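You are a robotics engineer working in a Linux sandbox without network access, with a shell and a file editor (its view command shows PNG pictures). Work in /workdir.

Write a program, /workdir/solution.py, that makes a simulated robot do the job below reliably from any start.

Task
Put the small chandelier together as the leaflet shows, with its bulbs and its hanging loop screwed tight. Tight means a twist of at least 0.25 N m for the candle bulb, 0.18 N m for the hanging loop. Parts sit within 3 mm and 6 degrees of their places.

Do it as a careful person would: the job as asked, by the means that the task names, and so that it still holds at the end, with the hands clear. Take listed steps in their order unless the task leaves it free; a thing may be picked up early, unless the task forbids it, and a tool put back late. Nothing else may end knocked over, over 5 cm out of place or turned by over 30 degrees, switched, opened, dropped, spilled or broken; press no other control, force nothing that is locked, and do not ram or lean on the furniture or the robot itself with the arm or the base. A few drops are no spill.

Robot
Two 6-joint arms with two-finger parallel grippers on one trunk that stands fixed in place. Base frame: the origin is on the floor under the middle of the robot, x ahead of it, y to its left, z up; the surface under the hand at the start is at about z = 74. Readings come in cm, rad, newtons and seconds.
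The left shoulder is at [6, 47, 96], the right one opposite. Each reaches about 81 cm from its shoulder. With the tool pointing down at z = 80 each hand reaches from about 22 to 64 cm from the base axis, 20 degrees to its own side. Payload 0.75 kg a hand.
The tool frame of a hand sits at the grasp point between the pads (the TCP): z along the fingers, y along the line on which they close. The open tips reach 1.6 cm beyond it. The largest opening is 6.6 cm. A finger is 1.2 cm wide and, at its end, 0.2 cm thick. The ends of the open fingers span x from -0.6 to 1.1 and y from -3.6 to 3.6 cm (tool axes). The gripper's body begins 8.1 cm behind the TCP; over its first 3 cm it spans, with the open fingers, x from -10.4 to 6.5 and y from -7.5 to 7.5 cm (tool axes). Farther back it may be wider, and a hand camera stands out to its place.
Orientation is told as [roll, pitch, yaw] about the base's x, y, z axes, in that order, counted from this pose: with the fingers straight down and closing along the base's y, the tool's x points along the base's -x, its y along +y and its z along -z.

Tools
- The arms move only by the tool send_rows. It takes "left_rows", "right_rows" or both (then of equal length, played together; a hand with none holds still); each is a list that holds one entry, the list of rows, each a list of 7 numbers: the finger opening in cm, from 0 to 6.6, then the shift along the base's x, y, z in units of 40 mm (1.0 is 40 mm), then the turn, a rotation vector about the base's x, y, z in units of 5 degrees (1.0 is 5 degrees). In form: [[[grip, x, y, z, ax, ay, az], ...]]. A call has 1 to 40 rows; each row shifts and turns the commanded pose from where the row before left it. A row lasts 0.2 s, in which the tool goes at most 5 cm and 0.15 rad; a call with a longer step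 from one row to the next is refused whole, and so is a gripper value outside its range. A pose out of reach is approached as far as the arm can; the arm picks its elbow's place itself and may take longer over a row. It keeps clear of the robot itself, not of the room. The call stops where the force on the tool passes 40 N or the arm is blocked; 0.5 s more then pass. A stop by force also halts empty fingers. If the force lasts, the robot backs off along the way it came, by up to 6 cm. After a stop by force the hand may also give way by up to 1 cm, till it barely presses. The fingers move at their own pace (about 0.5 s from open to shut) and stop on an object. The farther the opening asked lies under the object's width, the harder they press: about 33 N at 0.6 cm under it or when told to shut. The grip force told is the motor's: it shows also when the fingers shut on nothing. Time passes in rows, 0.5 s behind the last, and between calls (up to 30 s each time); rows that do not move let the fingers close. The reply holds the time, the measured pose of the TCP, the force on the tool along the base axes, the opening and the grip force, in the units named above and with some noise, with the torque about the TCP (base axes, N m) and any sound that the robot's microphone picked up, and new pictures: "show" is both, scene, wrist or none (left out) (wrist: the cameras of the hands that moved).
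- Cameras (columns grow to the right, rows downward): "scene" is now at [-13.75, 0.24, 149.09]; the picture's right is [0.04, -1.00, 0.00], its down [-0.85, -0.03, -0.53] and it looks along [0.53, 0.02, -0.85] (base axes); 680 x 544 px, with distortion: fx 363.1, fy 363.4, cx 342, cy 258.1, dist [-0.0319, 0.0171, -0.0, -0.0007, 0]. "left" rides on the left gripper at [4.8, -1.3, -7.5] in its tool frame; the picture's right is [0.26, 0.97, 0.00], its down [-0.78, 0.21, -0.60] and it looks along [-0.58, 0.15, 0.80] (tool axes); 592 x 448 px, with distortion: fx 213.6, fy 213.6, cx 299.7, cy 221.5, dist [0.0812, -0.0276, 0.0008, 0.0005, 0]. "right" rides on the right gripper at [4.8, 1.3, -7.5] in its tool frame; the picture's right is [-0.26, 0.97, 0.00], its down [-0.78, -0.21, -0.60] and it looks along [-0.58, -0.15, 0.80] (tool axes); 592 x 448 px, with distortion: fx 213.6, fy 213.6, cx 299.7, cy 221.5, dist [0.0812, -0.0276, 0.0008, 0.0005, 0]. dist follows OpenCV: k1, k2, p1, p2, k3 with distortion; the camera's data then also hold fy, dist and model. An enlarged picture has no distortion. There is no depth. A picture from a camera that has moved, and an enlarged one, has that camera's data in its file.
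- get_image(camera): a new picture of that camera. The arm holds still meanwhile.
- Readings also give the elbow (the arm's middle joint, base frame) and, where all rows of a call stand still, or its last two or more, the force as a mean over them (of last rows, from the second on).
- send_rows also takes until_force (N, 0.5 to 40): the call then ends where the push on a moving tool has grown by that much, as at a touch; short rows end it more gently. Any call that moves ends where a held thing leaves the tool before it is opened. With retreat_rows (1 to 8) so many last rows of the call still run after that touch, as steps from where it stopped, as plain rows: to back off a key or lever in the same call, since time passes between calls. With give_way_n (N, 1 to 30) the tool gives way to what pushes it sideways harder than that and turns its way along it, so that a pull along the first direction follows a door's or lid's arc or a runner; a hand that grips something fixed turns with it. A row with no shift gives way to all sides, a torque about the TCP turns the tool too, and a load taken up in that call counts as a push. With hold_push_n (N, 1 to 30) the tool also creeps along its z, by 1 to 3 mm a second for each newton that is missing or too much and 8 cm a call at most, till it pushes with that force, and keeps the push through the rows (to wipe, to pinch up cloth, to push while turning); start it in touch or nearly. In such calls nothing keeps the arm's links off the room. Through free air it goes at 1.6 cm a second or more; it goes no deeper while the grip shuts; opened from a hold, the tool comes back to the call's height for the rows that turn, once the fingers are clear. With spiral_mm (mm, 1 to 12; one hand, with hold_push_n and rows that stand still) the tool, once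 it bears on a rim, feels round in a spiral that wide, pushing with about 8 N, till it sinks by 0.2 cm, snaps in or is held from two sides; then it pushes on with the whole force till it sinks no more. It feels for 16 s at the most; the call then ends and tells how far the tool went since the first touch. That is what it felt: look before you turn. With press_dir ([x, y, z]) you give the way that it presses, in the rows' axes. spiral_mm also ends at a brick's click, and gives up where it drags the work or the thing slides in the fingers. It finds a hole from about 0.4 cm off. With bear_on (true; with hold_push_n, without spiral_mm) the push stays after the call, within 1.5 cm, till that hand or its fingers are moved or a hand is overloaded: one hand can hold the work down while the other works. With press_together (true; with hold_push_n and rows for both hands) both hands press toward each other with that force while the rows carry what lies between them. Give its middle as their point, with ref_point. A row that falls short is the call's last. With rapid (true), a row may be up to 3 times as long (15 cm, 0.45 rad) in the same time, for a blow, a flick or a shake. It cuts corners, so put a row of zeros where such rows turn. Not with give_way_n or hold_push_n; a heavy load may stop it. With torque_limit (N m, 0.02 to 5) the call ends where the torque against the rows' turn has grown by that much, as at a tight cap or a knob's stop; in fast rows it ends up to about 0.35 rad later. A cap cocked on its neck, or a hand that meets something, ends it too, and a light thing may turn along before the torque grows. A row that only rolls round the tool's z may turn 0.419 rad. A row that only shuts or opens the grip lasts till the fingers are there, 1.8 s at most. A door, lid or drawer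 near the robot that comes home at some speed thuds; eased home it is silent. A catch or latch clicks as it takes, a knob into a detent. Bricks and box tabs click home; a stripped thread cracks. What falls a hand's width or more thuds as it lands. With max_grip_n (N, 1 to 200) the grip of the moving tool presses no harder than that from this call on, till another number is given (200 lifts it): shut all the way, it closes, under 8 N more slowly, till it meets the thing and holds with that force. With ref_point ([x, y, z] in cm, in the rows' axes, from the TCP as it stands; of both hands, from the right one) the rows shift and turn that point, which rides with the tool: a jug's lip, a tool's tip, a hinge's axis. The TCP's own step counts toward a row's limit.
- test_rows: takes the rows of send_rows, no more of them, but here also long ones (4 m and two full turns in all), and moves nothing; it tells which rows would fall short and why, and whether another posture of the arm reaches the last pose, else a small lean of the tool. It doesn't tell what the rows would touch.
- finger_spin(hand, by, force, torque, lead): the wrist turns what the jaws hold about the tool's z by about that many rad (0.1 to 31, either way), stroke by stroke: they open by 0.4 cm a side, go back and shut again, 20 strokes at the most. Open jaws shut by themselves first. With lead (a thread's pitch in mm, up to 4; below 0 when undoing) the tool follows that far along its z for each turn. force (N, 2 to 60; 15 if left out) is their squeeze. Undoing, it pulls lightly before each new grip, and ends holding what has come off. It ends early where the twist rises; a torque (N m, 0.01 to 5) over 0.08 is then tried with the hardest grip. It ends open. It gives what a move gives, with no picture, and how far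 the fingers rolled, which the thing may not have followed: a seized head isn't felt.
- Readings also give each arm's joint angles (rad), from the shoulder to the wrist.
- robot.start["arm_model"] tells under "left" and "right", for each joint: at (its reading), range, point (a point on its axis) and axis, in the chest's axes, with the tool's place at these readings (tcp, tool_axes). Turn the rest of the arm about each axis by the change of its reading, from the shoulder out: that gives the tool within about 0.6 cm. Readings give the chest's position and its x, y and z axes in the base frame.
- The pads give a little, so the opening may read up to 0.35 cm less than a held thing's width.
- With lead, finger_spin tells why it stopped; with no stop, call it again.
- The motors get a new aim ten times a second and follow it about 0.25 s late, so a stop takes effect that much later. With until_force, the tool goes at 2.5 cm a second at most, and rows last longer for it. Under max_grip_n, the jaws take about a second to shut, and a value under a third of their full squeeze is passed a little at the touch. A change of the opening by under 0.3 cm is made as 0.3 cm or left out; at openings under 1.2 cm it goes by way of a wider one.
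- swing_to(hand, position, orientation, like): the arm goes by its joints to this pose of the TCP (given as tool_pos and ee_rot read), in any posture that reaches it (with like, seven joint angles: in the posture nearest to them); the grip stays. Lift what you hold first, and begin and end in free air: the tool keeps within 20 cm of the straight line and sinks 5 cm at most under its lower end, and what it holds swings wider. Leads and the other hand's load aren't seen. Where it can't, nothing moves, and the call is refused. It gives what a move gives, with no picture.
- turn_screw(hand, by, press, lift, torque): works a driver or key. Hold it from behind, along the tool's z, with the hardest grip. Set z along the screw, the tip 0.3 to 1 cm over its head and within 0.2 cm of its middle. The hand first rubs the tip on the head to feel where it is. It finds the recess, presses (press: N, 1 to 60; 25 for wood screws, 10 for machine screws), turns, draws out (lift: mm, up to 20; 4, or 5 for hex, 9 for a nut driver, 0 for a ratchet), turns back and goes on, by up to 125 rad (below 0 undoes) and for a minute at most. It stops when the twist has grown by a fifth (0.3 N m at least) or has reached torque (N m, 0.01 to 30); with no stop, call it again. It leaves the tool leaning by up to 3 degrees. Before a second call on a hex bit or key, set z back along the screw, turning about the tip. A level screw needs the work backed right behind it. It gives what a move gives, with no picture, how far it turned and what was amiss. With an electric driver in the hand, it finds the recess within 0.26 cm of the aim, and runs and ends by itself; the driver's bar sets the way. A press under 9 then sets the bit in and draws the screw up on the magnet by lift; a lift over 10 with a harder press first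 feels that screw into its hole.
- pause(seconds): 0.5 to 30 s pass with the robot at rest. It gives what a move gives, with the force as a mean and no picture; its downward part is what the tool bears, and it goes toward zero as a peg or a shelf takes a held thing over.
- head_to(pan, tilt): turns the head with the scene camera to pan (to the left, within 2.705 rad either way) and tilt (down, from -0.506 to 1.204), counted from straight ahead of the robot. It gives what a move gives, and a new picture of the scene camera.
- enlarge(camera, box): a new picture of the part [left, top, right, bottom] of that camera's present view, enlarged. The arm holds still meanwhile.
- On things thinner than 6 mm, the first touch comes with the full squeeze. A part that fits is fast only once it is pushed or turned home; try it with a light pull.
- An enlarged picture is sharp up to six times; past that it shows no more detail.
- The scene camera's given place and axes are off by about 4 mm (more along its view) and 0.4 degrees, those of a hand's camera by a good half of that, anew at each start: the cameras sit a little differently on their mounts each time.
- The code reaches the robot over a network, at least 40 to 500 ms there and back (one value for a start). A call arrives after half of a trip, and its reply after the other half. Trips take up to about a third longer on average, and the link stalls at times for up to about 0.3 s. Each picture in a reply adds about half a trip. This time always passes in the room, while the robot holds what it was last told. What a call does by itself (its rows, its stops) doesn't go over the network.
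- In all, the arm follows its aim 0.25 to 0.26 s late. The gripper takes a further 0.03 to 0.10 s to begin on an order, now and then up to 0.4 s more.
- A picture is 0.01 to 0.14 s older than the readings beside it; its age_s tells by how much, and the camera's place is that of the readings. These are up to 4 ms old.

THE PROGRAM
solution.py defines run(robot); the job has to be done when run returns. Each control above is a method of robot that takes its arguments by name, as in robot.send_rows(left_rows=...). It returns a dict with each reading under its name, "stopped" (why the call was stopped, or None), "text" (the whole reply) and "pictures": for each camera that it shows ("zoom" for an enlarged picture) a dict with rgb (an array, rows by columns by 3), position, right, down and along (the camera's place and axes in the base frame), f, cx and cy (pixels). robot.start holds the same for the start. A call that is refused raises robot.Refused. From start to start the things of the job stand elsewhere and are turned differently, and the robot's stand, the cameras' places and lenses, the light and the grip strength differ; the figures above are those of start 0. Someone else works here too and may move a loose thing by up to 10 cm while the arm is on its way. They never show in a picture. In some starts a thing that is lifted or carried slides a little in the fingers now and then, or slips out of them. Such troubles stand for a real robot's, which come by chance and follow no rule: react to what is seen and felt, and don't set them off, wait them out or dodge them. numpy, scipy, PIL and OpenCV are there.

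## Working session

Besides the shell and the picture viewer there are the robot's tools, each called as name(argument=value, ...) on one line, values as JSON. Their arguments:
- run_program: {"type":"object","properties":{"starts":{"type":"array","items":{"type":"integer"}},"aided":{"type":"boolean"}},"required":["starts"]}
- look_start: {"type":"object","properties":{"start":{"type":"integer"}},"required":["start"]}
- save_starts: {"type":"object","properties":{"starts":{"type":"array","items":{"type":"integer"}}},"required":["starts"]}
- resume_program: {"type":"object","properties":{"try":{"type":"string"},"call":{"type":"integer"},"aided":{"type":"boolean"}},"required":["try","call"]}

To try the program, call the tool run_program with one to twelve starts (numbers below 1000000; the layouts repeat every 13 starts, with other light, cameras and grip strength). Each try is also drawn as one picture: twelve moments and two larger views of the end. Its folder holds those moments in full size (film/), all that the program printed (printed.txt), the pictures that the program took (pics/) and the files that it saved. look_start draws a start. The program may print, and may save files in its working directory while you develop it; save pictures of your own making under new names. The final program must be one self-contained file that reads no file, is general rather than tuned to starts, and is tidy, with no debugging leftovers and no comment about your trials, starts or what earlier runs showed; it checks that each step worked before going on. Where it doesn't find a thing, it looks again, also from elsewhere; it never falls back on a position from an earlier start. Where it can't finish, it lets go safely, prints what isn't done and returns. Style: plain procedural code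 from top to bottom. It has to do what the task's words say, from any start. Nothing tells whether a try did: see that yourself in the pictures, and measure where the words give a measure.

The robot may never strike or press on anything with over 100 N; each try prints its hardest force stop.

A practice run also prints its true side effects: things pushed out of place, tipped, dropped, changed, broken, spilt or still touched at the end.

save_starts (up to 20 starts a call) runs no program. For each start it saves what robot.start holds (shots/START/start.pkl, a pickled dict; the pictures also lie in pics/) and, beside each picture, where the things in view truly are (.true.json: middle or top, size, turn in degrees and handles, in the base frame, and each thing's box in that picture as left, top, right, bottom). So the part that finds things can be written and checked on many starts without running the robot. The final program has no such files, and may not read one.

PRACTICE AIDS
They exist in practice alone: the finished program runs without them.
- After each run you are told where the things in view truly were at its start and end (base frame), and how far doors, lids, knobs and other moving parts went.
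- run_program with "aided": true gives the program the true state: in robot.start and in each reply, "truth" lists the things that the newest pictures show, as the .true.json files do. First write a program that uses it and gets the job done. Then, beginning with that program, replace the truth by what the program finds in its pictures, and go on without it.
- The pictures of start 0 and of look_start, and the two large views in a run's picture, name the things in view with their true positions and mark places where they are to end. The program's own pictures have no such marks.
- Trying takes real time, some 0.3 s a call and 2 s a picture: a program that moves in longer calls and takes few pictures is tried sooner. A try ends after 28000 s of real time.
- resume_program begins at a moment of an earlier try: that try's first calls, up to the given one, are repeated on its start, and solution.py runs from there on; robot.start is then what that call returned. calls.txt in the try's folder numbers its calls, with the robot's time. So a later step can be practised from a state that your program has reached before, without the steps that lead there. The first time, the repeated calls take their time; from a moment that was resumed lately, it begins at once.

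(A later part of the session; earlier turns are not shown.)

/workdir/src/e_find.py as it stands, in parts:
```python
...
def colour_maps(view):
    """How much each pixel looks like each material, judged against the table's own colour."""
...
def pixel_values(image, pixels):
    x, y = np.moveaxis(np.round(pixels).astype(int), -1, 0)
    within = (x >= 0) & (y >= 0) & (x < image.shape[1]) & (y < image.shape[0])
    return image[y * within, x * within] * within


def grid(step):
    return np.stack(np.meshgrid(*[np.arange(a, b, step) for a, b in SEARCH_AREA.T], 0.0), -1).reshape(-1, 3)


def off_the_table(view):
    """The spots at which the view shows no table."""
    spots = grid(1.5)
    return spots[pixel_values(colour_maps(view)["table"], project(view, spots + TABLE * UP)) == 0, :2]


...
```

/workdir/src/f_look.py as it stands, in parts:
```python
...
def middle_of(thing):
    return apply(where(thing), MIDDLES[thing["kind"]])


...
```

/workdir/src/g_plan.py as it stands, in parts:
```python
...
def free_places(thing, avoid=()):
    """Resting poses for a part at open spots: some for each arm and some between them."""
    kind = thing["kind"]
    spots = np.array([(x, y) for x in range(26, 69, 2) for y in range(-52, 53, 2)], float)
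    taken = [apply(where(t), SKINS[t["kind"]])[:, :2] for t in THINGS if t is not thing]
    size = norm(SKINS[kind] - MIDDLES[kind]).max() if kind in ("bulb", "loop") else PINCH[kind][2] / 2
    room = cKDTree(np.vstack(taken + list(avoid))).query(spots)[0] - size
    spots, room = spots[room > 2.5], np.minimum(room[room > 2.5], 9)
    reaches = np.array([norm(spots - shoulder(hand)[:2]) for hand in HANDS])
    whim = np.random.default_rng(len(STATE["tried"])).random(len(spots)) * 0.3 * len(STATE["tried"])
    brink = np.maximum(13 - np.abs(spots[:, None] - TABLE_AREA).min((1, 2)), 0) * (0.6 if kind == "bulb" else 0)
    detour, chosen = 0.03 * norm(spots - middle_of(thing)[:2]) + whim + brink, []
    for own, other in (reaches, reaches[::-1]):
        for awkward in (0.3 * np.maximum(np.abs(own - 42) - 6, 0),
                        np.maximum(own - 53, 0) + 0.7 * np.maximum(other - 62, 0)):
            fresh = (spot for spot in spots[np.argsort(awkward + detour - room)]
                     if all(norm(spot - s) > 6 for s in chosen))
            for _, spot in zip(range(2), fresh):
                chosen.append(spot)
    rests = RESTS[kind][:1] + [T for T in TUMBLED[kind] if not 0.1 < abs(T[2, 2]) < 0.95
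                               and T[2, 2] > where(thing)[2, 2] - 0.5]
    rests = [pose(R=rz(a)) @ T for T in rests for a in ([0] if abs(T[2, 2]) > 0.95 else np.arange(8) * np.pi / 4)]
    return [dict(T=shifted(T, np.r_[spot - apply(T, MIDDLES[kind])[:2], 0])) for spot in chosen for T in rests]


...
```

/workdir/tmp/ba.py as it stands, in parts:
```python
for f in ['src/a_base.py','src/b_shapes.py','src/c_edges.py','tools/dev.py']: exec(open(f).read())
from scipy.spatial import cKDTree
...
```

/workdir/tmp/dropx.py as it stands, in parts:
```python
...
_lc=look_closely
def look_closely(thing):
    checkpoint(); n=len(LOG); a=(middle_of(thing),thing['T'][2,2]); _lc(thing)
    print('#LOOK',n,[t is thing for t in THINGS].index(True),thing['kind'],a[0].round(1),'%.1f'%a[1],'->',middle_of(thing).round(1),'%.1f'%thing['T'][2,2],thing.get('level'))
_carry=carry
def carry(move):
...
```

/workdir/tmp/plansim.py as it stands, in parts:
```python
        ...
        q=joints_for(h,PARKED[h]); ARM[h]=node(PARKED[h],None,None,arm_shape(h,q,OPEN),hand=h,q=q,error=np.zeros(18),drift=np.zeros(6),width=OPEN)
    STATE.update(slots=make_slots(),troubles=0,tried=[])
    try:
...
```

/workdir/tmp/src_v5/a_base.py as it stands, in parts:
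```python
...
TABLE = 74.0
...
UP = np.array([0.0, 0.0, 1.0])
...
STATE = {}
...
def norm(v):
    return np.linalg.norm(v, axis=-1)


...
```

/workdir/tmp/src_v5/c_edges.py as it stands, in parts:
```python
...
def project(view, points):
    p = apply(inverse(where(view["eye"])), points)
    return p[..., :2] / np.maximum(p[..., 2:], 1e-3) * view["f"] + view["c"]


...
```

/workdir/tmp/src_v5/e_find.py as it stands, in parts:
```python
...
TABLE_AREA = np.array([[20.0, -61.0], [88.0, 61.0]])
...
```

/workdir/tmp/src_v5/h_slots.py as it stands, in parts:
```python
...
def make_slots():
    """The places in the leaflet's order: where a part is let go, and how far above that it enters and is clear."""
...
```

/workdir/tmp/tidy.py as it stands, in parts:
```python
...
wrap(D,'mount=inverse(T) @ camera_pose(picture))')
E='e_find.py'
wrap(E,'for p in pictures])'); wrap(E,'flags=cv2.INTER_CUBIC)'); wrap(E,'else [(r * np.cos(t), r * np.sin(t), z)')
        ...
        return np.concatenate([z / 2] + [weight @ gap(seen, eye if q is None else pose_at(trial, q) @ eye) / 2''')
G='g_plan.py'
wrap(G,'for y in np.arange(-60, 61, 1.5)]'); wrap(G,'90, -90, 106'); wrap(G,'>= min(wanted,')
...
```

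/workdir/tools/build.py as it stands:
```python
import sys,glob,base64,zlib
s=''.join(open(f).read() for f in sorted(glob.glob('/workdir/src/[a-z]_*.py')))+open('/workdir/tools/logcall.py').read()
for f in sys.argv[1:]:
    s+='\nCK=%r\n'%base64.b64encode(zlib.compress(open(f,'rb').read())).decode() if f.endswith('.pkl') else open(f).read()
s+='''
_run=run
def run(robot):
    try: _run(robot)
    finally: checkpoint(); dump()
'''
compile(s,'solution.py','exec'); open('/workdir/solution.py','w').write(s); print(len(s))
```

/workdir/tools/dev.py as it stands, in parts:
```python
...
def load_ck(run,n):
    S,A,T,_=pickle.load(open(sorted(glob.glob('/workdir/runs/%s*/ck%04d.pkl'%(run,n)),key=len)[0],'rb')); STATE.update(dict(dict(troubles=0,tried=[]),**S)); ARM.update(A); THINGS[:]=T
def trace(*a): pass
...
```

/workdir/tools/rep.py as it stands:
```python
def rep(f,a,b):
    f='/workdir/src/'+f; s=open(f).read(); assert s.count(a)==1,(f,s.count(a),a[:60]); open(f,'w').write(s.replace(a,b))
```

View /workdir/tmp/a.png

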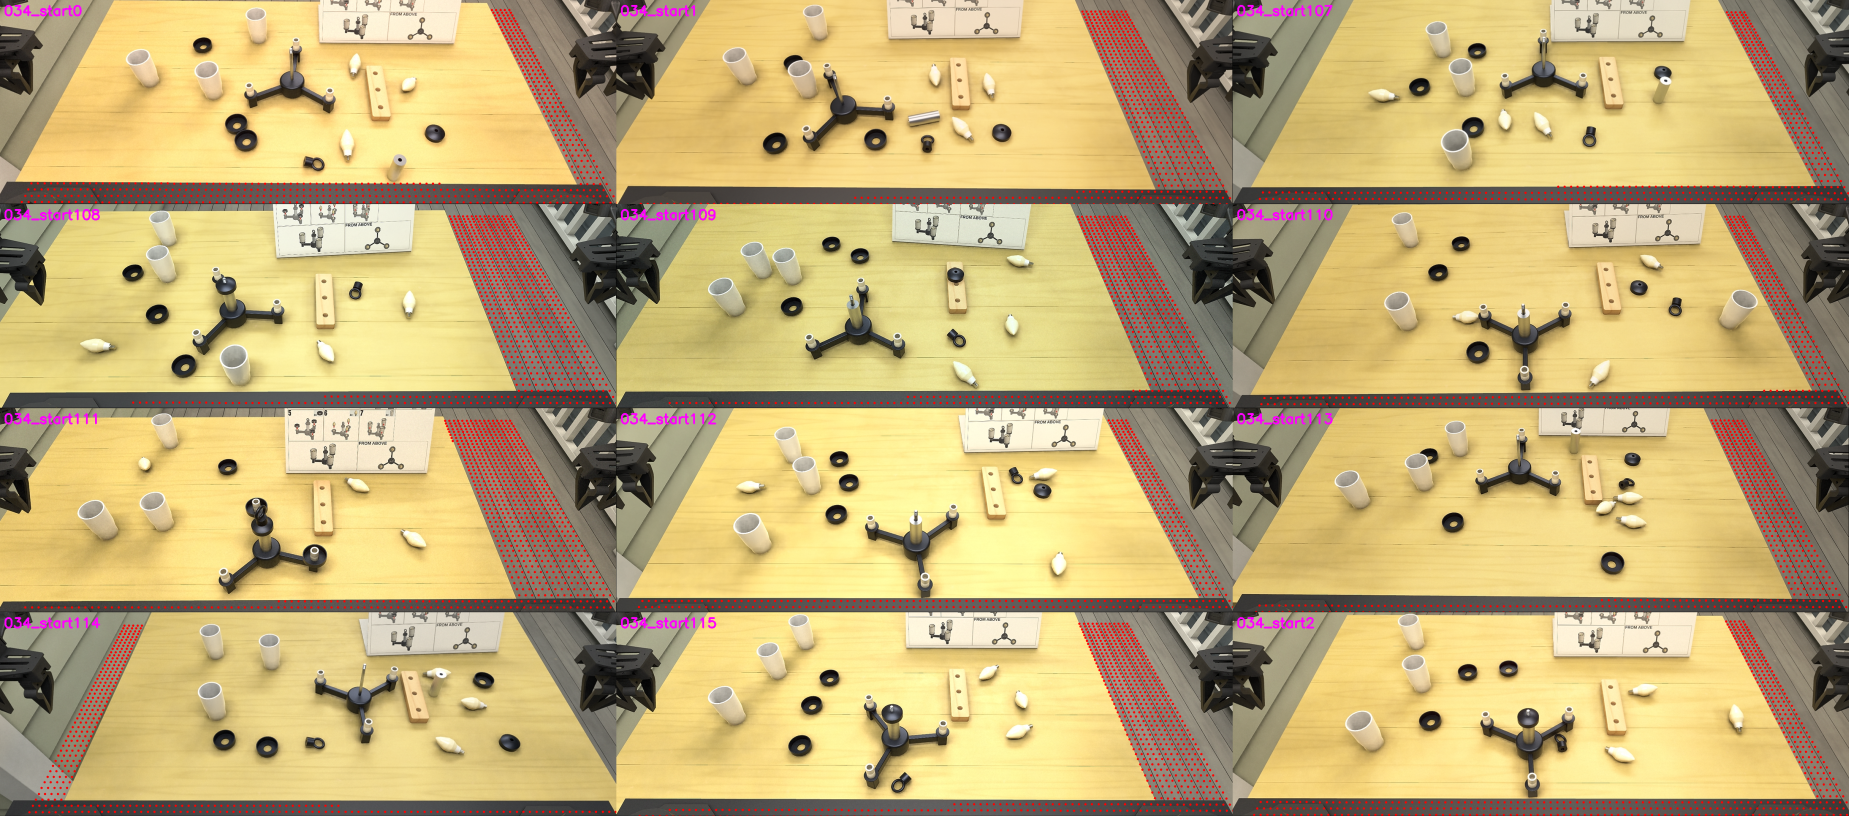

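```bash
cd /workdir && export OMP_NUM_THREADS=1 && cat > tmp/a.py <<'E'
exec(open('tools/rep.py').read())
rep('e_find.py','''    """The spots at which the view shows no table."""
    spots = grid(1.5)
    return spots[pixel_values(colour_maps(view)["table"], project(view, spots + TABLE * UP)) == 0, :2]
''','''    """The spots in front of the robot's stand at which the view shows no table."""
    spots = grid(1.5)
    shown = pixel_values(colour_maps(view)["table"], project(view, spots + TABLE * UP))
    return spots[(shown == 0) & (spots[:, 0] > 25), :2]
''')
rep('g_plan.py','''    room = cKDTree(np.vstack(taken + list(avoid))).query(spots)[0] - size
''','''    room = cKDTree(np.vstack([*taken, *avoid, STATE["void"]])).query(spots)[0] - size
''')
rep('g_plan.py','''    brink = np.maximum(13 - np.abs(spots[:, None] - TABLE_AREA).min((1, 2)), 0) * (0.6 if kind == "bulb" else 0)
    detour, chosen = 0.03 * norm(spots - middle_of(thing)[:2]) + whim + brink, []
''','''    may_roll_off = np.maximum(33 - spots[:, 0], 0) * (0.6 if kind == "bulb" else 0)
    detour, chosen = 0.03 * norm(spots - middle_of(thing)[:2]) + whim + may_roll_off, []
''')
E
python tmp/a.py
python - <<'E'
import re
for f in ('tmp/plansim.py',):
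    s=open(f).read()
    s=s.replace("STATE.update(slots=make_slots(),troubles=0,tried=[])","V=pickle.load(open('tmp/void.pkl','rb')); V=V.get(int(n),V[4]); STATE.update(slots=make_slots(),troubles=0,tried=[],void=V[V[:,0]>25])")
    open(f,'w').write(s)
s=open('tools/dev.py').read().replace("dict(troubles=0,tried=[])","dict(troubles=0,tried=[],void=np.zeros((0,2)))"); open('tools/dev.py','w').write(s)
E
(timeout 560 python tmp/plansim.py 0 1 2 3 4 5 6 > tmp/ps1.txt 2>&1 &  timeout 560 python tmp/plansim.py 7 8 9 10 11 12 > tmp/ps2.txt 2>&1; wait); cat tmp/ps1.txt tmp/ps2.txt; cat tools/dropsim.py tools/psim.py
```

```text
0 33s 18 buR-75>26,-12 cuL0>38,20 DRAGL0(36,5,-18) slR-20 coR20 loR64>26,-2 loL0 cuL-20 cuL20 cuL0 buR-64>23,0 buL-64 buR41 buR106>54,-38[c0.2,3.0] buR-32 shL-32 shL0 shL55
1 23s 17 DRAGL0(43,22,-35) slL0 coR0>26,-4 coL0 loR64>32,-4 loL0 cuL0 cuL20 cuL32 buR-75>35,-6 buL41 buR90>34,-10 buL55 buR55 shL0 shL20 shL41
2 38s 16 DRAGR30(35,2,3) buR83>42,-50[SKEW0.9] slR20 coR20 loR64>28,-8 loL0 cuL-20 cuL20 cuL41 buR75>28,-15 buL55 buR-32 buR-41 shL32 shL0 shL41
3 21s 18 buL75>39,43 buR-75>22,-6 buL106>38,28 DRAGL30(36,5,-18) slR20 coR20 loR64>32,-14[c0.2,1.6] loL32>58,46 loL0 cuL-20 cuL0 cuL-32[c0.9,0.1] buL-32 buL41 buR64 shL-32 shL0 shL20
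4 21s 17 shL0>26,16 DRAGL0(44,20,-38) buL-99>43,49[SKEW-0.5] slL0 coR20>26,4 coL0 loR64>32,6 loL0 cuL0 cuL20 cuL0 buL-55 buL64 buR-41 shL20 shL0 shL41
5 16s 15 buL-32>23,-12 slL41 coR41 loR64>36,-4 loL0 cuL0 cuL-32 cuL41 buL41 buR64[c2.9,0.3][w0.22] buR106>45,-37 buR-32 shL20 shL0 shL0
6 20s 16 shR0>42,-50 DRAGL30(35,2,3) slR20 coR20 loR64>28,-6 loL0 cuL-20[e0.58] cuL0 cuL41 buL75 buR-32 buR106>56,-38 buR41 shR20 shL0 shL41
7 18s 17 DRAGL0(33,10,-44) buL-120>56,42[c0.1,1.8] slL-20 coL0 loR-106>28,-20 loL64>38,24 loL0 cuL20 cuL-41 shL0>44,52 cuL-20 buR75 buL64 buR-55 shL20 shL0 shL41
8 25s 16 DRAGR30(35,2,10) buL29>54,44[SKEW0.6] slR20 coR20 loR90>31,-13 loL64>28,22 loL0 cuL20[e0.52] cuL0 cuL-20 buL55 buR41 buR75 shL-32 shL0 shL20
9 19s 16 cuR0>30,-18 DRAGL45(35,2,7) buR55>43,-44[SKEW0.6] slR-55 coR20 loR-64>28,-8 loL0 cuR20 cuL0 cuL41[c0.3,1.6] buR-32 buR41 buR-48 shL-32 shL0 shL41
10 21s 17 loR64>26,6 cuR0>38,-52 DRAGR0(40,-10,-11) DRAGL30(36,-7,20) slR0 coR0 loR0 cuL0 cuR20 cuL20 buR41 buR-32 buR-41 shL0>28,-2 shR0 shL41 shL55
11 20s 16 DRAGL30(38,7,-22) slR32 coR32 loR-106>28,-18 loR64>26,-2 loL0 cuL-20 cuL0 cuL20 buR75>33,0 buL55 buR-48 buR-64 shL32 shL20 shL41
12 12s 15 DRAGL45(45,28,-43) slL-48 coR20>28,10 coL0 loR64>26,-6[w0.29] loL0 cuL0 cuL20 cuL-20 buL55 buL64 buR64 shL0 shL20 shL41
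exec(open('tools/psim.py').read())
CKS=sorted(glob.glob('/workdir/runs/030_*/ck*.pkl'))
def case(seed):
    rng=np.random.default_rng(seed)
    while True:
        p=CKS[rng.integers(len(CKS))]; load_ck(p.split('/')[-2],int(p[-8:-4])); STATE.update(troubles=0,tried=[])
        due=undone(); fr=things_of('frame')[0]
        if not due or any(part_in(s) for s in due) or any(held_by(a) for a in ARM.values()) or missing_kinds() or out_of_reach(*flat(fr['T']))>1.2: continue
        break
    for h,a in ARM.items(): a['q']=joints_for(h,PARKED[h]); a['T']=pose_at(a,a['q']); a['shape']=arm_shape(h,a['q'],OPEN); a['drift']=np.zeros(6)
    kind=due[0]['kind']; parts=[t for t in loose_parts() if t['kind']==kind]; t=parts[rng.integers(len(parts))]
    goal=(fr['T']@due[0]['T'])[:3,3]; src=middle_of(t)
    tree=cKDTree(np.vstack([apply(where(o),SKINS[o['kind']]) for o in THINGS if o is not t]+[ROOM]))
    rests=RESTS[kind]+[T for T in TUMBLED[kind] if not(kind=='collar' and -.9<T[2,2]<-.5)]
    while True:
        spot=goal+(src-goal)*rng.random()**1.3+rng.normal(size=3)*5
        T=pose(R=rz(rng.random()*6.28))@rests[rng.integers(len(rests))]; T=shifted(T,(spot-apply(T,MIDDLES[kind]))*[1,1,0])
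        if 21<spot[0]<76 and abs(spot[1])<58 and tree.query(apply(T,SKINS[kind]))[0].min()>.35 and norm((spot-fr['T'][:3,3])[:2])>5: break
    t.update(on_table(kind,T)); OUT.clear(); return t,fr
def play(seed):
    t,fr=case(seed); t0=time.time(); head='%d %s tilt%.0f at(%.0f,%.0f) hub%.0f due%d'%(seed,t['kind'],np.arccos(t['T'][2,2]*.9999)/DEG,*middle_of(t)[:2],norm((middle_of(t)-fr['T'][:3,3])[:2]),len(undone()))
    while len(OUT)<14 and not t.get('slot') and STATE['troubles']<7:
        try: next_step()
        except Trouble as e: OUT.append('T'); STATE['troubles']+=3
    print('ok  ' if t.get('slot') else 'FAIL',head,'%.0fs'%(time.time()-t0),' '.join(OUT),flush=True)
if __name__=='__main__':
    for s in eval(sys.argv[1]): play(s)
exec(open('tools/env.py').read())
OUT=[]
def lean_of(g): return int(round(np.arctan2(g[2,0],-g[2,2])/DEG))
def hop(arm,T,width,skip=()):
    q=joints_to(arm,T); arm['width']=width; w=route(arm,arm['q'],q,width,surroundings(arm,skip),load_of(arm))
    if w is None: OUT.append('NOROUTE')
    arm['q']=q; arm['T']=pose_at(arm,q); arm['shape']=arm_shape(arm['hand'],q,width)
def carry(m):
    thing,arm,grasp,place,there=[m[k] for k in('thing','arm','grasp','place','there')]
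    o=ARM[OTHER[arm['hand']]]
    if travel_length(o['q'],joints_for(o['hand'],PARKED[o['hand']]))>5: hop(o,PARKED[o['hand']],OPEN)
    k=thing['kind']; W=surroundings(arm,[thing]); a=where(thing)@grasp; b=place['T']@there; op=opening_for(k,grasp)
    c=[clearance(arm,joints_to(arm,T),op,W) for T in (a,b)]; Q=np.array([joints_to(arm,T) for T in(a,b,shifted(b,place.get('rise',1.5)*UP))]).min(0)
    OUT.append('%s%s%d%s%s%s%s%s'%(k[:2],arm['hand'][0].upper(),lean_of(grasp),'' if 'slot' in place else '>%d,%d'%tuple(place['T'][:2,3]),'[c%.1f,%.1f]'%tuple(c) if min(c)<.3 else '','[e%.2f]'%Q[2] if Q[2]<.6 else '','[w%.2f]'%Q[4] if Q[4]<.3 else '','[SKEW%.1f]'%grasp[2,1] if abs(grasp[2,1])>.1 else ''))
    hop(arm,stand_off(a),op); arm['q']=joints_to(arm,shifted(a,LIFT*UP)); arm['T']=pose_at(arm,arm['q']); thing.update(parent=arm,T=inverse(grasp))
    hop(arm,shifted(b,place.get('rise',LIFT)*UP),PINCH[k][2]); thing.update(parent=None,T=place['T'],slot=place.get('slot'))
    arm['q']=joints_to(arm,stand_off(b)); arm['T']=pose_at(arm,arm['q'])
def drag(m):
    m['thing']['T']=m['place']['T']; hub,yaw=flat(m['place']['T']); OUT.append('DRAG%s%d(%.0f,%.0f,%.0f)'%(m['arm']['hand'][0].upper(),lean_of(m['tools'][0]),hub.real,hub.imag,wrap(3*(yaw-np.pi))/3/DEG))
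def screw_home(slot): part_in(slot)['tight']=True
```

```bash
cd /workdir && python - <<'E'
s=open('tmp/dropx.py').read()
s=s.replace("def look_closely(thing):","def look_closely(thing,sight):").replace("; _lc(thing)\n","; ok=_lc(thing,sight)\n").replace("thing.get('level'))\n","thing.get('level'),ok)\n    return ok\n").replace("left=5","left=3")
open('tmp/dropx.py','w').write(s)
E
sed -n 13,20p tmp/dropx.py; python tools/final.py; python tools/build.py tmp/dropx.py; rm -rf tmp/src_v6; cp -r src tmp/src_v6; df -h /workdir | tail -1; du -sh runs
```

```text
    finally: KEEP[0]=False
_lc=look_closely
def look_closely(thing,sight):
    checkpoint(); n=len(LOG); a=(middle_of(thing),thing['T'][2,2]); ok=_lc(thing,sight)
    print('#LOOK',n,[t is thing for t in THINGS].index(True),thing['kind'],a[0].round(1),'%.1f'%a[1],'->',middle_of(thing).round(1),'%.1f'%thing['T'][2,2],thing.get('level'),ok)
    return ok
_carry=carry
def carry(move):
106810 chars 2213 lines
long lines 0 120
112230
/dev/vda        252G  3.5G   78G   5% /
2.1G	runs
```

run_program(starts=[3000,3001,3002,3003,3004,3005,3006,3007,3008,3010,3011,3012], aided=true)

```text
start 3000: the program ran to its end; ended at 844 s after 340 calls; force stops 0; side effects: none; picture: runs/036_start3000/film.png
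truly, at the start (base frame, cm): chandelier frame middle [56.5, -12.3, 81.9], turned 4.0 degrees; shade cup middle [32.7, -9.2, 74.8], turned -28.0 degrees; opal shade middle [47.6, 25.5, 78.9], turned 83.0 degrees; shade cup middle [36.3, 10.8, 74.8], turned 131.0 degrees; opal shade middle [67.3, 11.7, 78.9], turned 59.0 degrees; shade cup middle [38.4, 22.0, 74.8], turned 137.0 degrees; opal shade middle [72.0, 29.8, 78.9], turned -172.0 degrees; stem sleeve middle [55.3, -35.7, 78.0], turned -137.0 degrees; stem collar middle [37.3, -24.0, 75.0], turned 113.0 degrees; candle bulb middle [50.2, -45.4, 75.6], turned -62.0 degrees; candle bulb middle [62.0, -37.8, 75.6], turned 47.0 degrees; candle bulb middle [36.3, -35.3, 75.6], turned -144.0 degrees; hanging loop middle [37.5, -1.5, 74.9], turned 1.0 degrees; bulb block middle [53.5, -29.5, 75.1], turned 0.0 degrees
truly, at the end (base frame, cm): chandelier frame middle [36.0, -4.4, 81.9], turned -3.0 degrees; shade cup middle [61.6, -52.5, 74.8], turned -28.0 degrees; opal shade middle [47.6, 25.5, 78.9], turned 83.0 degrees; shade cup middle [36.3, 10.8, 74.8], turned 131.0 degrees; opal shade middle [67.3, 11.7, 78.9], turned 59.0 degrees; shade cup middle [38.4, 22.0, 74.8], turned 137.0 degrees; opal shade middle [72.0, 29.8, 78.9], turned -172.0 degrees; stem sleeve middle [35.9, -7.3, 82.6], turned -3.0 degrees; stem collar middle [35.8, -7.3, 87.6], turned 141.0 degrees; candle bulb middle [50.2, -45.4, 75.6], turned -62.0 degrees; candle bulb middle [62.0, -37.8, 75.6], turned 47.0 degrees; candle bulb middle [36.3, -35.3, 75.6], turned -144.0 degrees; hanging loop middle [49.0, -26.2, 75.5], turned 71.0 degrees; bulb block middle [53.5, -29.6, 75.1], turned 1.0 degrees
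80 Trouble: stopped in row 4 (right hand): the held thing left the tool; the commanded pose is now the measured 
145 Trouble: TEST DROP sleeve from [ 40. -10.  96.]
163 Trouble: the sleeve or a thing near it is not where it was
172 Trouble: the sleeve or a thing near it is not where it was
181 Trouble: the sleeve or a thing near it is not where it was
242 Trouble: TEST DROP collar from [37. -8. 94.]
296 Trouble: TEST DROP loop from [ 44. -18.  90.]
314 Trouble: the loop or a thing near it is not where it was
319 Trouble: found no way to get a loop to its place
322 Trouble: found no way to get a loop to its place
325 Trouble: found no way to get a loop to its place
328 Trouble: found no way to get a loop to its place
331 Trouble: found no way to get a loop to its place
334 Trouble: found no way to get a loop to its place
337 Trouble: found no way to get a loop to its place
340 Trouble: found no way to get a loop to its place
340 Not done: loop, cup, cup, cup, bulb, bulb, bulb, shade, shade, shade

start 3001: the program ran to its end; ended at 1378 s after 958 calls; force stops 0; side effects: none; picture: runs/036_start3001/film.png
truly, at the start (base frame, cm): chandelier frame middle [50.7, 9.6, 81.9], turned 11.0 degrees; shade cup middle [36.0, 31.3, 74.8], turned 130.0 degrees; opal shade middle [62.2, 43.8, 78.9], turned -74.0 degrees; shade cup middle [49.3, 31.1, 74.8], turned 23.0 degrees; opal shade middle [45.3, 50.8, 78.9], turned -126.0 degrees; shade cup middle [59.8, 28.0, 74.8], turned -20.0 degrees; opal shade middle [75.3, 38.2, 78.9], turned 119.0 degrees; stem sleeve middle [49.9, -16.3, 78.0], turned -177.0 degrees; stem collar middle [68.2, -30.4, 75.0], turned -19.0 degrees; candle bulb middle [40.3, -24.4, 75.7], turned 143.0 degrees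; candle bulb middle [61.7, -18.9, 75.7], turned 48.0 degrees; candle bulb middle [51.2, -26.7, 75.6], turned -28.0 degrees; hanging loop middle [58.6, -30.1, 74.9], turned 103.0 degrees; bulb block middle [53.5, -9.5, 75.1], turned 0.0 degrees
truly, at the end (base frame, cm): chandelier frame middle [33.0, 8.9, 81.9], turned 75.0 degrees; shade cup middle [44.2, 16.6, 79.4], turned 165.0 degrees; opal shade middle [39.2, -3.2, 83.9], turned -122.0 degrees; shade cup middle [39.0, -3.2, 79.4], turned -62.0 degrees; opal shade middle [44.2, 16.4, 83.9], turned -139.0 degrees; shade cup middle [24.4, 11.2, 79.4], turned 125.0 degrees; opal shade middle [24.4, 11.3, 83.9], turned 94.0 degrees; stem sleeve middle [36.0, 8.2, 82.6], turned 147.0 degrees; stem collar middle [35.9, 8.1, 87.6], turned 76.0 degrees; candle bulb middle [24.5, 11.2, 84.6], turned 177.0 degrees; candle bulb middle [39.0, -3.2, 84.6], turned -65.0 degrees; candle bulb middle [44.2, 16.5, 84.6], turned 75.0 degrees; hanging loop middle [35.9, 8.2, 91.2], turned 97.0 degrees
117 Trouble: TEST DROP collar from [47.  1. 91.]
139 Trouble: TEST DROP collar from [48.  7. 87.]
231 Trouble: TEST DROP loop from [28. -8. 79.]
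958 The chandelier is together.

start 3002: the program ran to its end; ended at 1354 s after 894 calls; force stops 0; side effects: none; picture: runs/036_start3002/film.png
truly, at the start (base frame, cm): chandelier frame middle [55.6, 22.7, 81.9], turned -86.0 degrees; shade cup middle [53.8, 42.2, 74.8], turned -106.0 degrees; opal shade middle [44.7, 56.1, 78.9], turned 72.0 degrees; shade cup middle [33.7, 26.2, 74.8], turned 62.0 degrees; opal shade middle [44.0, 45.2, 78.9], turned 145.0 degrees; shade cup middle [69.9, 45.4, 74.8], turned 107.0 degrees; opal shade middle [74.2, 32.0, 78.9], turned -164.0 degrees; stem sleeve middle [73.4, 25.3, 78.0], turned -177.0 degrees; stem collar middle [57.9, -17.3, 75.0], turned 148.0 degrees; candle bulb middle [48.1, -14.4, 75.6], turned 1.0 degrees; candle bulb middle [38.0, 9.8, 75.6], turned -22.0 degrees; candle bulb middle [32.6, 3.4, 75.6], turned 140.0 degrees; hanging loop middle [50.9, -7.1, 74.9], turned -68.0 degrees; bulb block middle [53.5, 0.5, 75.1], turned 0.0 degrees
truly, at the end (base frame, cm): chandelier frame middle [48.2, 27.4, 81.9], turned -63.0 degrees; shade cup middle [56.0, 31.4, 79.4], turned -108.0 degrees; opal shade middle [45.0, 14.2, 83.9], turned 108.0 degrees; shade cup middle [45.0, 14.2, 79.4], turned -35.0 degrees; opal shade middle [56.1, 31.4, 83.9], turned -171.0 degrees; shade cup middle [35.7, 32.4, 79.4], turned -128.0 degrees; opal shade middle [35.7, 32.3, 83.9], turned -68.0 degrees; stem sleeve middle [45.5, 26.1, 82.6], turned 46.0 degrees; stem collar middle [45.5, 26.0, 87.6], turned -128.0 degrees; candle bulb middle [56.0, 31.4, 84.6], turned 64.0 degrees; candle bulb middle [45.0, 14.2, 84.6], turned -153.0 degrees; candle bulb middle [35.6, 32.4, 84.6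], turned -97.0 degrees; hanging loop middle [45.5, 26.0, 91.2], turned -57.0 degrees
362 Trouble: TEST DROP cup from [54. 36. 95.]
428 Trouble: TEST DROP bulb from [38.  6. 84.]
750 Trouble: TEST DROP shade from [55. 33. 96.]
894 The chandelier is together.

start 3003: the program ran to its end; ended at 1458 s after 1082 calls; force stops 0; side effects: none; picture: runs/036_start3003/film.png
truly, at the start (base frame, cm): chandelier frame middle [52.9, 3.6, 81.9], turned -94.0 degrees; shade cup middle [29.4, 21.8, 74.8], turned -3.0 degrees; opal shade middle [70.7, 14.9, 78.9], turned 119.0 degrees; shade cup middle [34.1, 8.0, 74.8], turned -136.0 degrees; opal shade middle [48.4, 25.4, 78.9], turned 138.0 degrees; shade cup middle [66.7, 31.7, 74.8], turned 109.0 degrees; opal shade middle [52.7, 44.1, 78.9], turned 80.0 degrees; stem sleeve middle [23.9, -20.4, 78.0], turned -145.0 degrees; stem collar middle [35.4, -32.6, 75.0], turned -40.0 degrees; candle bulb middle [57.9, -14.1, 75.6], turned -162.0 degrees; candle bulb middle [35.8, -7.6, 75.6], turned -158.0 degrees; candle bulb middle [51.2, -28.7, 75.6], turned -69.0 degrees; hanging loop middle [26.6, -2.1, 74.9], turned -6.0 degrees; bulb block middle [48.5, -19.5, 75.1], turned 0.0 degrees
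truly, at the end (base frame, cm): chandelier frame middle [38.8, 6.3, 81.9], turned -32.0 degrees; shade cup middle [43.3, 13.8, 79.4], turned 16.0 degrees; opal shade middle [43.4, 13.7, 83.9], turned 0.0 degrees; shade cup middle [25.5, 4.2, 79.4], turned 96.0 degrees; opal shade middle [25.5, 4.1, 83.9], turned 134.0 degrees; shade cup middle [42.8, -6.5, 79.4], turned 61.0 degrees; opal shade middle [42.8, -6.6, 83.9], turned -91.0 degrees; stem sleeve middle [37.2, 3.8, 82.6], turned 1.0 degrees; stem collar middle [37.2, 3.8, 87.6], turned -75.0 degrees; candle bulb middle [42.8, -6.6, 84.6], turned -45.0 degrees; candle bulb middle [43.4, 13.8, 84.6], turned -173.0 degrees; candle bulb middle [25.4, 4.2, 84.6], turned -164.0 degrees; hanging loop middle [37.2, 3.8, 91.2], turned 89.0 degrees
81 Trouble: stopped in row 3 (left hand): the held thing left the tool; the commanded pose is now the measured o
362 Trouble: TEST DROP cup from [36.  8. 97.]
428 Trouble: TEST DROP cup from [43. 14. 85.]
446 Trouble: the cup or a thing near it is not where it was
956 Trouble: stopped in row 8 (left hand): the held thing left the tool; the commanded pose is now the measured o
1024 Trouble: the shade cannot be lined up with its place
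1082 The chandelier is together.

start 3004: the program ran to its end; ended at 1283 s after 872 calls; force stops 0; side effects: none; picture: runs/036_start3004/film.png
truly, at the start (base frame, cm): chandelier frame middle [58.5, 14.5, 81.9], turned -88.0 degrees; shade cup middle [34.5, 12.5, 74.8], turned 85.0 degrees; opal shade middle [50.5, 32.7, 78.9], turned -178.0 degrees; shade cup middle [33.2, 37.3, 74.8], turned 33.0 degrees; opal shade middle [55.3, 51.3, 78.9], turned -86.0 degrees; shade cup middle [61.0, 39.3, 74.8], turned 56.0 degrees; opal shade middle [74.4, 34.1, 78.9], turned -87.0 degrees; stem sleeve middle [38.0, 4.9, 78.0], turned -155.0 degrees; stem collar middle [37.0, -19.4, 75.0], turned 20.0 degrees; candle bulb middle [51.9, -17.8, 75.6], turned -141.0 degrees; candle bulb middle [56.0, -2.6, 75.7], turned -93.0 degrees; candle bulb middle [37.4, -9.4, 75.6], turned -169.0 degrees; hanging loop middle [33.9, -0.5, 74.9], turned 88.0 degrees; bulb block middle [53.5, -9.5, 75.1], turned 0.0 degrees
truly, at the end (base frame, cm): chandelier frame middle [45.9, 22.2, 81.9], turned -65.0 degrees; shade cup middle [53.9, 25.8, 79.4], turned -24.0 degrees; opal shade middle [42.1, 9.3, 83.9], turned -21.0 degrees; shade cup middle [33.6, 27.8, 79.4], turned -110.0 degrees; opal shade middle [54.0, 25.8, 83.9], turned 46.0 degrees; shade cup middle [42.1, 9.3, 79.4], turned -28.0 degrees; opal shade middle [33.7, 27.7, 83.9], turned 21.0 degrees; stem sleeve middle [43.3, 20.9, 82.6], turned 147.0 degrees; stem collar middle [43.3, 20.9, 87.6], turned -154.0 degrees; candle bulb middle [33.6, 27.7, 84.6], turned -94.0 degrees; candle bulb middle [42.2, 9.2, 84.6], turned -82.0 degrees; candle bulb middle [54.0, 25.9, 84.6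], turned 112.0 degrees; hanging loop middle [43.3, 20.9, 91.2], turned -65.0 degrees
306 Trouble: stopped in row 1 (left hand): the held thing left the tool; the commanded pose is now the measured o
872 The chandelier is together.

start 3005: the program ran to its end; ended at 1432 s after 997 calls; force stops 0; side effects: none; picture: runs/036_start3005/film.png
truly, at the start (base frame, cm): chandelier frame middle [39.4, 3.0, 81.9], turned -127.0 degrees; shade cup middle [61.3, 21.5, 74.8], turned 87.0 degrees; opal shade middle [74.3, 39.4, 78.9], turned 126.0 degrees; shade cup middle [43.4, 29.1, 74.8], turned 63.0 degrees; opal shade middle [56.2, 33.9, 78.9], turned 32.0 degrees; shade cup middle [62.9, 9.6, 74.8], turned -96.0 degrees; opal shade middle [36.8, 42.3, 78.9], turned -3.0 degrees; stem sleeve middle [37.9, -27.1, 78.0], turned -2.0 degrees; stem collar middle [56.4, -40.1, 75.0], turned 103.0 degrees; candle bulb middle [33.0, -19.1, 75.6], turned 84.0 degrees; candle bulb middle [62.8, -5.4, 75.6], turned 95.0 degrees; candle bulb middle [53.9, -28.6, 75.6], turned 58.0 degrees; hanging loop middle [39.7, -35.9, 74.9], turned -175.0 degrees; bulb block middle [48.5, -19.5, 75.1], turned 0.0 degrees
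truly, at the end (base frame, cm): chandelier frame middle [36.4, 0.0, 81.9], turned -149.0 degrees; shade cup middle [40.9, -7.6, 79.4], turned 39.0 degrees; opal shade middle [23.0, 2.2, 83.9], turned 6.0 degrees; shade cup middle [40.6, 12.8, 79.4], turned 37.0 degrees; opal shade middle [40.6, 12.7, 83.9], turned 19.0 degrees; shade cup middle [23.1, 2.3, 79.4], turned -145.0 degrees; opal shade middle [40.8, -7.5, 83.9], turned 77.0 degrees; stem sleeve middle [34.9, 2.5, 82.6], turned 132.0 degrees; stem collar middle [34.9, 2.4, 87.6], turned 21.0 degrees; candle bulb middle [40.6, 12.8, 84.6], turned 175.0 degrees; candle bulb middle [40.9, -7.6, 84.6], turned 174.0 degrees; candle bulb middle [23.1, 2.3, 84.6], turned -173.0 degrees; hanging loop middle [34.8, 2.5, 91.2], turned -93.0 degrees
115 Trouble: TEST DROP collar from [ 53. -18.  90.]
161 Trouble: TEST DROP collar from [ 50. -17.  92.]
186 Trouble: TEST DROP collar from [ 41. -10.  88.]
296 Trouble: the right hand is held up
997 The chandelier is together.

start 3006: the program ran to its end; ended at 2041 s after 1318 calls; force stops 0; side effects: none; picture: runs/036_start3006/film.png
truly, at the start (base frame, cm): chandelier frame middle [58.4, -0.7, 81.9], turned -90.0 degrees; shade cup middle [38.1, 17.5, 74.8], turned -32.0 degrees; opal shade middle [51.2, 21.0, 78.9], turned 138.0 degrees; shade cup middle [66.5, 19.6, 74.8], turned -104.0 degrees; opal shade middle [28.5, 19.1, 78.9], turned 23.0 degrees; shade cup middle [51.8, 34.0, 74.8], turned -172.0 degrees; opal shade middle [66.6, 30.1, 78.9], turned -130.0 degrees; stem sleeve middle [47.6, -32.0, 78.0], turned -59.0 degrees; stem collar middle [57.3, -35.3, 75.0], turned 107.0 degrees; candle bulb middle [43.3,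 -7.4, 75.6], turned 111.0 degrees; candle bulb middle [40.2, 9.5, 75.6], turned 42.0 degrees; candle bulb middle [38.3, -0.5, 75.6], turned -116.0 degrees; hanging loop middle [34.9, -12.1, 74.9], turned -102.0 degrees; bulb block middle [53.5, -19.5, 75.1], turned 0.0 degrees
truly, at the end (base frame, cm): chandelier frame middle [38.2, 7.3, 81.9], turned -41.0 degrees; shade cup middle [44.0, 14.0, 79.4], turned -128.0 degrees; opal shade middle [40.4, -6.2, 83.9], turned -138.0 degrees; shade cup middle [24.7, 7.2, 79.4], turned -98.0 degrees; opal shade middle [44.1, 14.0, 83.9], turned 97.0 degrees; shade cup middle [40.2, -6.2, 79.4], turned -76.0 degrees; opal shade middle [24.6, 7.1, 83.9], turned -178.0 degrees; stem sleeve middle [36.4, 5.0, 82.6], turned 1.0 degrees; stem collar middle [36.3, 5.1, 87.6], turned 115.0 degrees; candle bulb middle [44.0, 14.0, 84.6], turned 91.0 degrees; candle bulb middle [24.7, 7.2, 84.6], turned 160.0 degrees; candle bulb middle [40.2, -6.1, 84.6], turned -159.0 degrees; hanging loop middle [36.3, 5.0, 91.2], turned -85.0 degrees
34 Trouble: TEST DROP bulb from [43. 45. 79.]
80 Trouble: TEST DROP bulb from [28. -4. 79.]
130 Trouble: stopped in row 4 (left hand): the held thing left the tool; the commanded pose is now the measured o
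211 Trouble: the collar or a thing near it is not where it was
236 Trouble: TEST DROP collar from [41. -1. 92.]
527 Trouble: stopped in row 4 (left hand): the held thing left the tool; the commanded pose is now the measured o
809 Trouble: the bulb does not go on
1318 The chandelier is together.

start 3007: the program ran to its end; ended at 1326 s after 940 calls; force stops 0; side effects: none; picture: runs/036_start3007/film.png
truly, at the start (base frame, cm): chandelier frame middle [52.4, 18.8, 81.9], turned -92.0 degrees; shade cup middle [43.9, 40.2, 74.8], turned 75.0 degrees; opal shade middle [33.9, 21.5, 78.9], turned -1.0 degrees; shade cup middle [28.3, 29.7, 74.8], turned 161.0 degrees; opal shade middle [58.3, 41.1, 78.9], turned -134.0 degrees; shade cup middle [59.2, 51.3, 74.8], turned 11.0 degrees; opal shade middle [73.9, 44.5, 78.9], turned 94.0 degrees; stem sleeve middle [34.8, 8.8, 78.0], turned -24.0 degrees; stem collar middle [52.3, -11.7, 75.0], turned -158.0 degrees; candle bulb middle [46.5, -27.3, 75.6], turned -159.0 degrees; candle bulb middle [32.1, -4.1, 75.6], turned -4.0 degrees; candle bulb middle [68.3, 23.5, 75.6], turned 66.0 degrees; hanging loop middle [59.4, -21.9, 74.9], turned -95.0 degrees; bulb block middle [48.5, -4.5, 75.1], turned 0.0 degrees
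truly, at the end (base frame, cm): chandelier frame middle [46.0, 21.6, 81.9], turned -67.0 degrees; shade cup middle [54.1, 25.0, 79.4], turned -10.0 degrees; opal shade middle [54.1, 25.1, 83.9], turned 80.0 degrees; shade cup middle [33.8, 27.4, 79.4], turned -104.0 degrees; opal shade middle [41.9, 8.6, 83.9], turned 63.0 degrees; shade cup middle [41.8, 8.7, 79.4], turned -149.0 degrees; opal shade middle [33.8, 27.3, 83.9], turned 175.0 degrees; stem sleeve middle [43.3, 20.4, 82.6], turned 142.0 degrees; stem collar middle [43.2, 20.4, 87.6], turned 136.0 degrees; candle bulb middle [41.9, 8.7, 84.6], turned -87.0 degrees; candle bulb middle [54.1, 25.1, 84.6], turned 120.0 degrees; candle bulb middle [33.8, 27.4, 84.6], turned 56.0 degrees; hanging loop middle [43.3, 20.4, 91.2], turned 110.0 degrees
90 Trouble: TEST DROP sleeve from [37. 10. 84.]
177 Trouble: TEST DROP collar from [43. 19. 93.]
204 Trouble: TEST DROP collar from [39. 13. 96.]
940 The chandelier is together.

start 3008: the program ran to its end; ended at 1512 s after 981 calls; force stops 0; side effects: none; picture: runs/036_start3008/film.png
truly, at the start (base frame, cm): chandelier frame middle [36.4, 13.6, 81.9], turned 151.0 degrees; shade cup middle [46.4, 35.6, 74.8], turned -32.0 degrees; opal shade middle [46.0, 50.9, 78.9], turned -145.0 degrees; shade cup middle [71.7, 28.9, 74.8], turned 99.0 degrees; opal shade middle [59.8, 47.2, 78.9], turned -97.0 degrees; shade cup middle [66.2, 19.3, 74.8], turned -44.0 degrees; opal shade middle [57.3, 37.8, 78.9], turned -8.0 degrees; stem sleeve middle [32.8, -17.1, 78.0], turned -25.0 degrees; stem collar middle [57.7, -16.4, 75.0], turned -97.0 degrees; candle bulb middle [39.9, -23.2, 75.6], turned -35.0 degrees; candle bulb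 middle [63.2, -29.3, 75.7], turned 150.0 degrees; candle bulb middle [59.0, 3.9, 75.6], turned 24.0 degrees; hanging loop middle [35.9, -8.8, 74.9], turned -43.0 degrees; bulb block middle [53.5, -9.5, 75.1], turned 0.0 degrees
truly, at the end (base frame, cm): chandelier frame middle [36.5, 13.8, 81.9], turned 151.0 degrees; shade cup middle [49.7, 16.5, 79.4], turned 139.0 degrees; opal shade middle [49.9, 16.5, 83.9], turned -159.0 degrees; shade cup middle [32.2, 6.1, 79.4], turned 147.0 degrees; opal shade middle [31.9, 26.4, 83.9], turned -97.0 degrees; shade cup middle [31.9, 26.4, 79.4], turned -176.0 degrees; opal shade middle [32.1, 6.0, 83.9], turned 12.0 degrees; stem sleeve middle [37.9, 16.4, 82.6], turned -120.0 degrees; stem collar middle [37.9, 16.3, 87.6], turned -124.0 degrees; candle bulb middle [49.7, 16.5, 84.6], turned 50.0 degrees; candle bulb middle [32.2, 6.0, 84.6], turned -131.0 degrees; candle bulb middle [31.9, 26.5, 84.6], turned 33.0 degrees; hanging loop middle [37.9, 16.3, 91.2], turned -79.0 degrees
104 Trouble: TEST DROP collar from [38. 16. 92.]
126 Trouble: TEST DROP collar from [ 45. -33.  80.]
189 Trouble: TEST DROP loop from [26.  0. 79.]
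208 Trouble: the loop did not stay where it was set down
401 Trouble: stopped in row 6 (left hand): the held thing left the tool; the commanded pose is now the measured o
981 The chandelier is together.

start 3010: the program ran to its end; ended at 1115 s after 637 calls; force stops 0; side effects: light bulb1 on the floor; picture: runs/036_start3010/film.png
truly, at the start (base frame, cm): chandelier frame middle [38.2, 19.2, 81.9], turned -88.0 degrees; shade cup middle [35.8, 50.6, 74.8], turned -109.0 degrees; opal shade middle [57.9, 24.3, 78.9], turned 103.0 degrees; shade cup middle [66.9, 24.3, 74.8], turned -75.0 degrees; opal shade middle [43.5, 37.5, 78.9], turned -173.0 degrees; shade cup middle [74.6, 34.3, 74.8], turned -140.0 degrees; opal shade middle [75.7, 43.4, 78.9], turned -10.0 degrees; stem sleeve middle [64.9, 17.0, 78.0], turned 42.0 degrees; stem collar middle [27.4, -7.0, 75.0], turned -97.0 degrees; candle bulb middle [37.7, -27.0, 75.6], turned 6.0 degrees; candle bulb middle [35.6, -4.0, 75.6], turned 76.0 degrees; candle bulb middle [56.3, -14.5, 75.7], turned -40.0 degrees; hanging loop middle [48.1, -19.3, 74.9], turned 93.0 degrees; bulb block middle [48.5, -4.5, 75.1], turned 0.0 degrees; leaflet middle [71.6, -15.1, 87.3], turned -90.0 degrees
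truly, at the end (base frame, cm): chandelier frame middle [38.0, 19.1, 81.9], turned -88.0 degrees; shade cup middle [46.8, 19.4, 79.4], turned 130.0 degrees; opal shade middle [52.5, 49.7, 76.8], turned 16.0 degrees; shade cup middle [28.8, 28.9, 79.4], turned -146.0 degrees; opal shade middle [43.5, 37.5, 78.9], turned -173.0 degrees; shade cup middle [29.6, 8.5, 79.4], turned -115.0 degrees; opal shade middle [75.7, 43.4, 78.9], turned -10.0 degrees; stem sleeve middle [35.1, 19.0, 82.6], turned 114.0 degrees; stem collar middle [35.1, 18.9, 87.6], turned 136.0 degrees; candle bulb middle [28.8, 29.0, 84.6], turned 60.0 degrees; hanging loop middle [35.1, 19.0, 91.2], turned 96.0 degrees
359 Trouble: TEST DROP shade from [55. 45. 81.]
432 Trouble: TEST DROP bulb from [28. 29. 94.]
478 Trouble: TEST DROP bulb from [33. 25. 93.]
601 Trouble: found no way to get a bulb to its place
607 Trouble: found no way to get a bulb to its place
610 Trouble: found no way to get a bulb to its place
613 Trouble: found no way to get a bulb to its place
616 Trouble: found no way to get a bulb to its place
623 Trouble: the bulb or a thing near it is not where it was
628 Trouble: found no way to get a bulb to its place
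631 Trouble: found no way to get a bulb to its place
634 Trouble: found no way to get a bulb to its place
637 Trouble: found no way to get a bulb to its place
637 Not done: bulb, bulb, shade, shade, shade

start 3011: the program ran to its end; ended at 1736 s after 1013 calls; force stops 0; side effects: none; picture: runs/036_start3011/film.png
truly, at the start (base frame, cm): chandelier frame middle [49.6, 2.8, 81.9], turned -168.0 degrees; shade cup middle [45.4, 23.2, 74.8], turned -106.0 degrees; opal shade middle [55.4, 31.6, 78.9], turned 163.0 degrees; shade cup middle [57.0, 21.3, 74.8], turned -100.0 degrees; opal shade middle [35.9, 40.6, 78.9], turned -174.0 degrees; shade cup middle [66.8, 25.6, 74.8], turned -137.0 degrees; opal shade middle [68.0, 39.7, 78.9], turned 106.0 degrees; stem sleeve middle [34.5, -15.5, 78.0], turned 87.0 degrees; stem collar middle [48.2, -31.4, 75.0], turned -102.0 degrees; candle bulb middle [30.3, -32.4, 75.6], turned -53.0 degrees; candle bulb middle [59.9, -34.9, 75.6], turned 66.0 degrees; candle bulb middle [70.3, 15.2, 75.6], turned -45.0 degrees; hanging loop middle [59.6, -27.1, 74.9], turned -69.0 degrees; bulb block middle [53.5, -19.5, 75.1], turned 0.0 degrees
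truly, at the end (base frame, cm): chandelier frame middle [36.2, -0.1, 81.9], turned -139.0 degrees; shade cup middle [42.0, -6.7, 79.4], turned 143.0 degrees; opal shade middle [38.0, 13.3, 83.9], turned -39.0 degrees; shade cup middle [22.7, -0.2, 79.4], turned -130.0 degrees; opal shade middle [42.1, -6.8, 83.9], turned -114.0 degrees; shade cup middle [38.0, 13.2, 79.4], turned 55.0 degrees; opal shade middle [22.7, -0.4, 83.9], turned 46.0 degrees; stem sleeve middle [34.2, 2.1, 82.6], turned -99.0 degrees; stem collar middle [34.3, 2.2, 87.6], turned -22.0 degrees; candle bulb middle [22.7, -0.2, 84.6], turned -70.0 degrees; candle bulb middle [42.0, -6.7, 84.6], turned -96.0 degrees; candle bulb middle [38.0, 13.3, 84.6], turned 105.0 degrees; hanging loop middle [34.2, 2.1, 91.2], turned -90.0 degrees
119 Trouble: TEST DROP collar from [ 47. -20.  83.]
143 Trouble: TEST DROP collar from [ 47. -26.  77.]
171 Trouble: TEST DROP collar from [ 46. -33.  79.]
430 Trouble: the jaws missed the cup
857 Trouble: stopped in row 8 (left hand): the held thing left the tool; the commanded pose is now the measured o
1013 The chandelier is together.

start 3012: the program ran to its end; ended at 1559 s after 944 calls; force stops 0; side effects: none; picture: runs/036_start3012/film.png
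truly, at the start (base frame, cm): chandelier frame middle [63.1, 6.3, 81.9], turned -91.0 degrees; shade cup middle [44.1, -5.5, 74.8], turned -93.0 degrees; opal shade middle [70.7, 25.6, 78.9], turned -104.0 degrees; shade cup middle [42.4, 23.2, 74.8], turned -142.0 degrees; opal shade middle [49.5, 50.1, 78.9], turned 177.0 degrees; shade cup middle [67.7, 34.8, 74.8], turned 165.0 degrees; opal shade middle [56.3, 33.7, 78.9], turned -156.0 degrees; stem sleeve middle [71.6, -10.3, 78.0], turned -126.0 degrees; stem collar middle [67.5, -28.1, 75.0], turned 48.0 degrees; candle bulb middle [47.6, -17.6, 75.6], turned -112.0 degrees; candle bulb middle [50.9, -24.0, 75.6], turned 48.0 degrees; candle bulb middle [42.8, -23.7, 75.6], turned 177.0 degrees; hanging loop middle [57.2, -25.0, 74.9], turned 38.0 degrees; bulb block middle [58.5, -14.5, 75.1], turned 0.0 degrees
truly, at the end (base frame, cm): chandelier frame middle [35.1, 5.3, 81.9], turned -23.0 degrees; shade cup middle [41.0, -6.8, 79.4], turned -78.0 degrees; opal shade middle [38.5, 13.3, 83.9], turned -116.0 degrees; shade cup middle [22.3, 1.0, 79.4], turned -31.0 degrees; opal shade middle [41.1, -6.8, 83.9], turned 129.0 degrees; shade cup middle [38.4, 13.4, 79.4], turned 80.0 degrees; opal shade middle [22.3, 1.0, 83.9], turned -155.0 degrees; stem sleeve middle [34.0, 2.6, 82.6], turned 22.0 degrees; stem collar middle [33.9, 2.5, 87.6], turned 78.0 degrees; candle bulb middle [38.5, 13.5, 84.6], turned -163.0 degrees; candle bulb middle [41.1, -6.8, 84.6], turned -45.0 degrees; candle bulb middle [22.2, 1.1, 84.6], turned -40.0 degrees; hanging loop middle [33.9, 2.6, 91.2], turned 90.0 degrees
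34 Trouble: TEST DROP cup from [ 39. -10.  78.]
134 Trouble: TEST DROP sleeve from [67. -6. 87.]
944 The chandelier is together.
```

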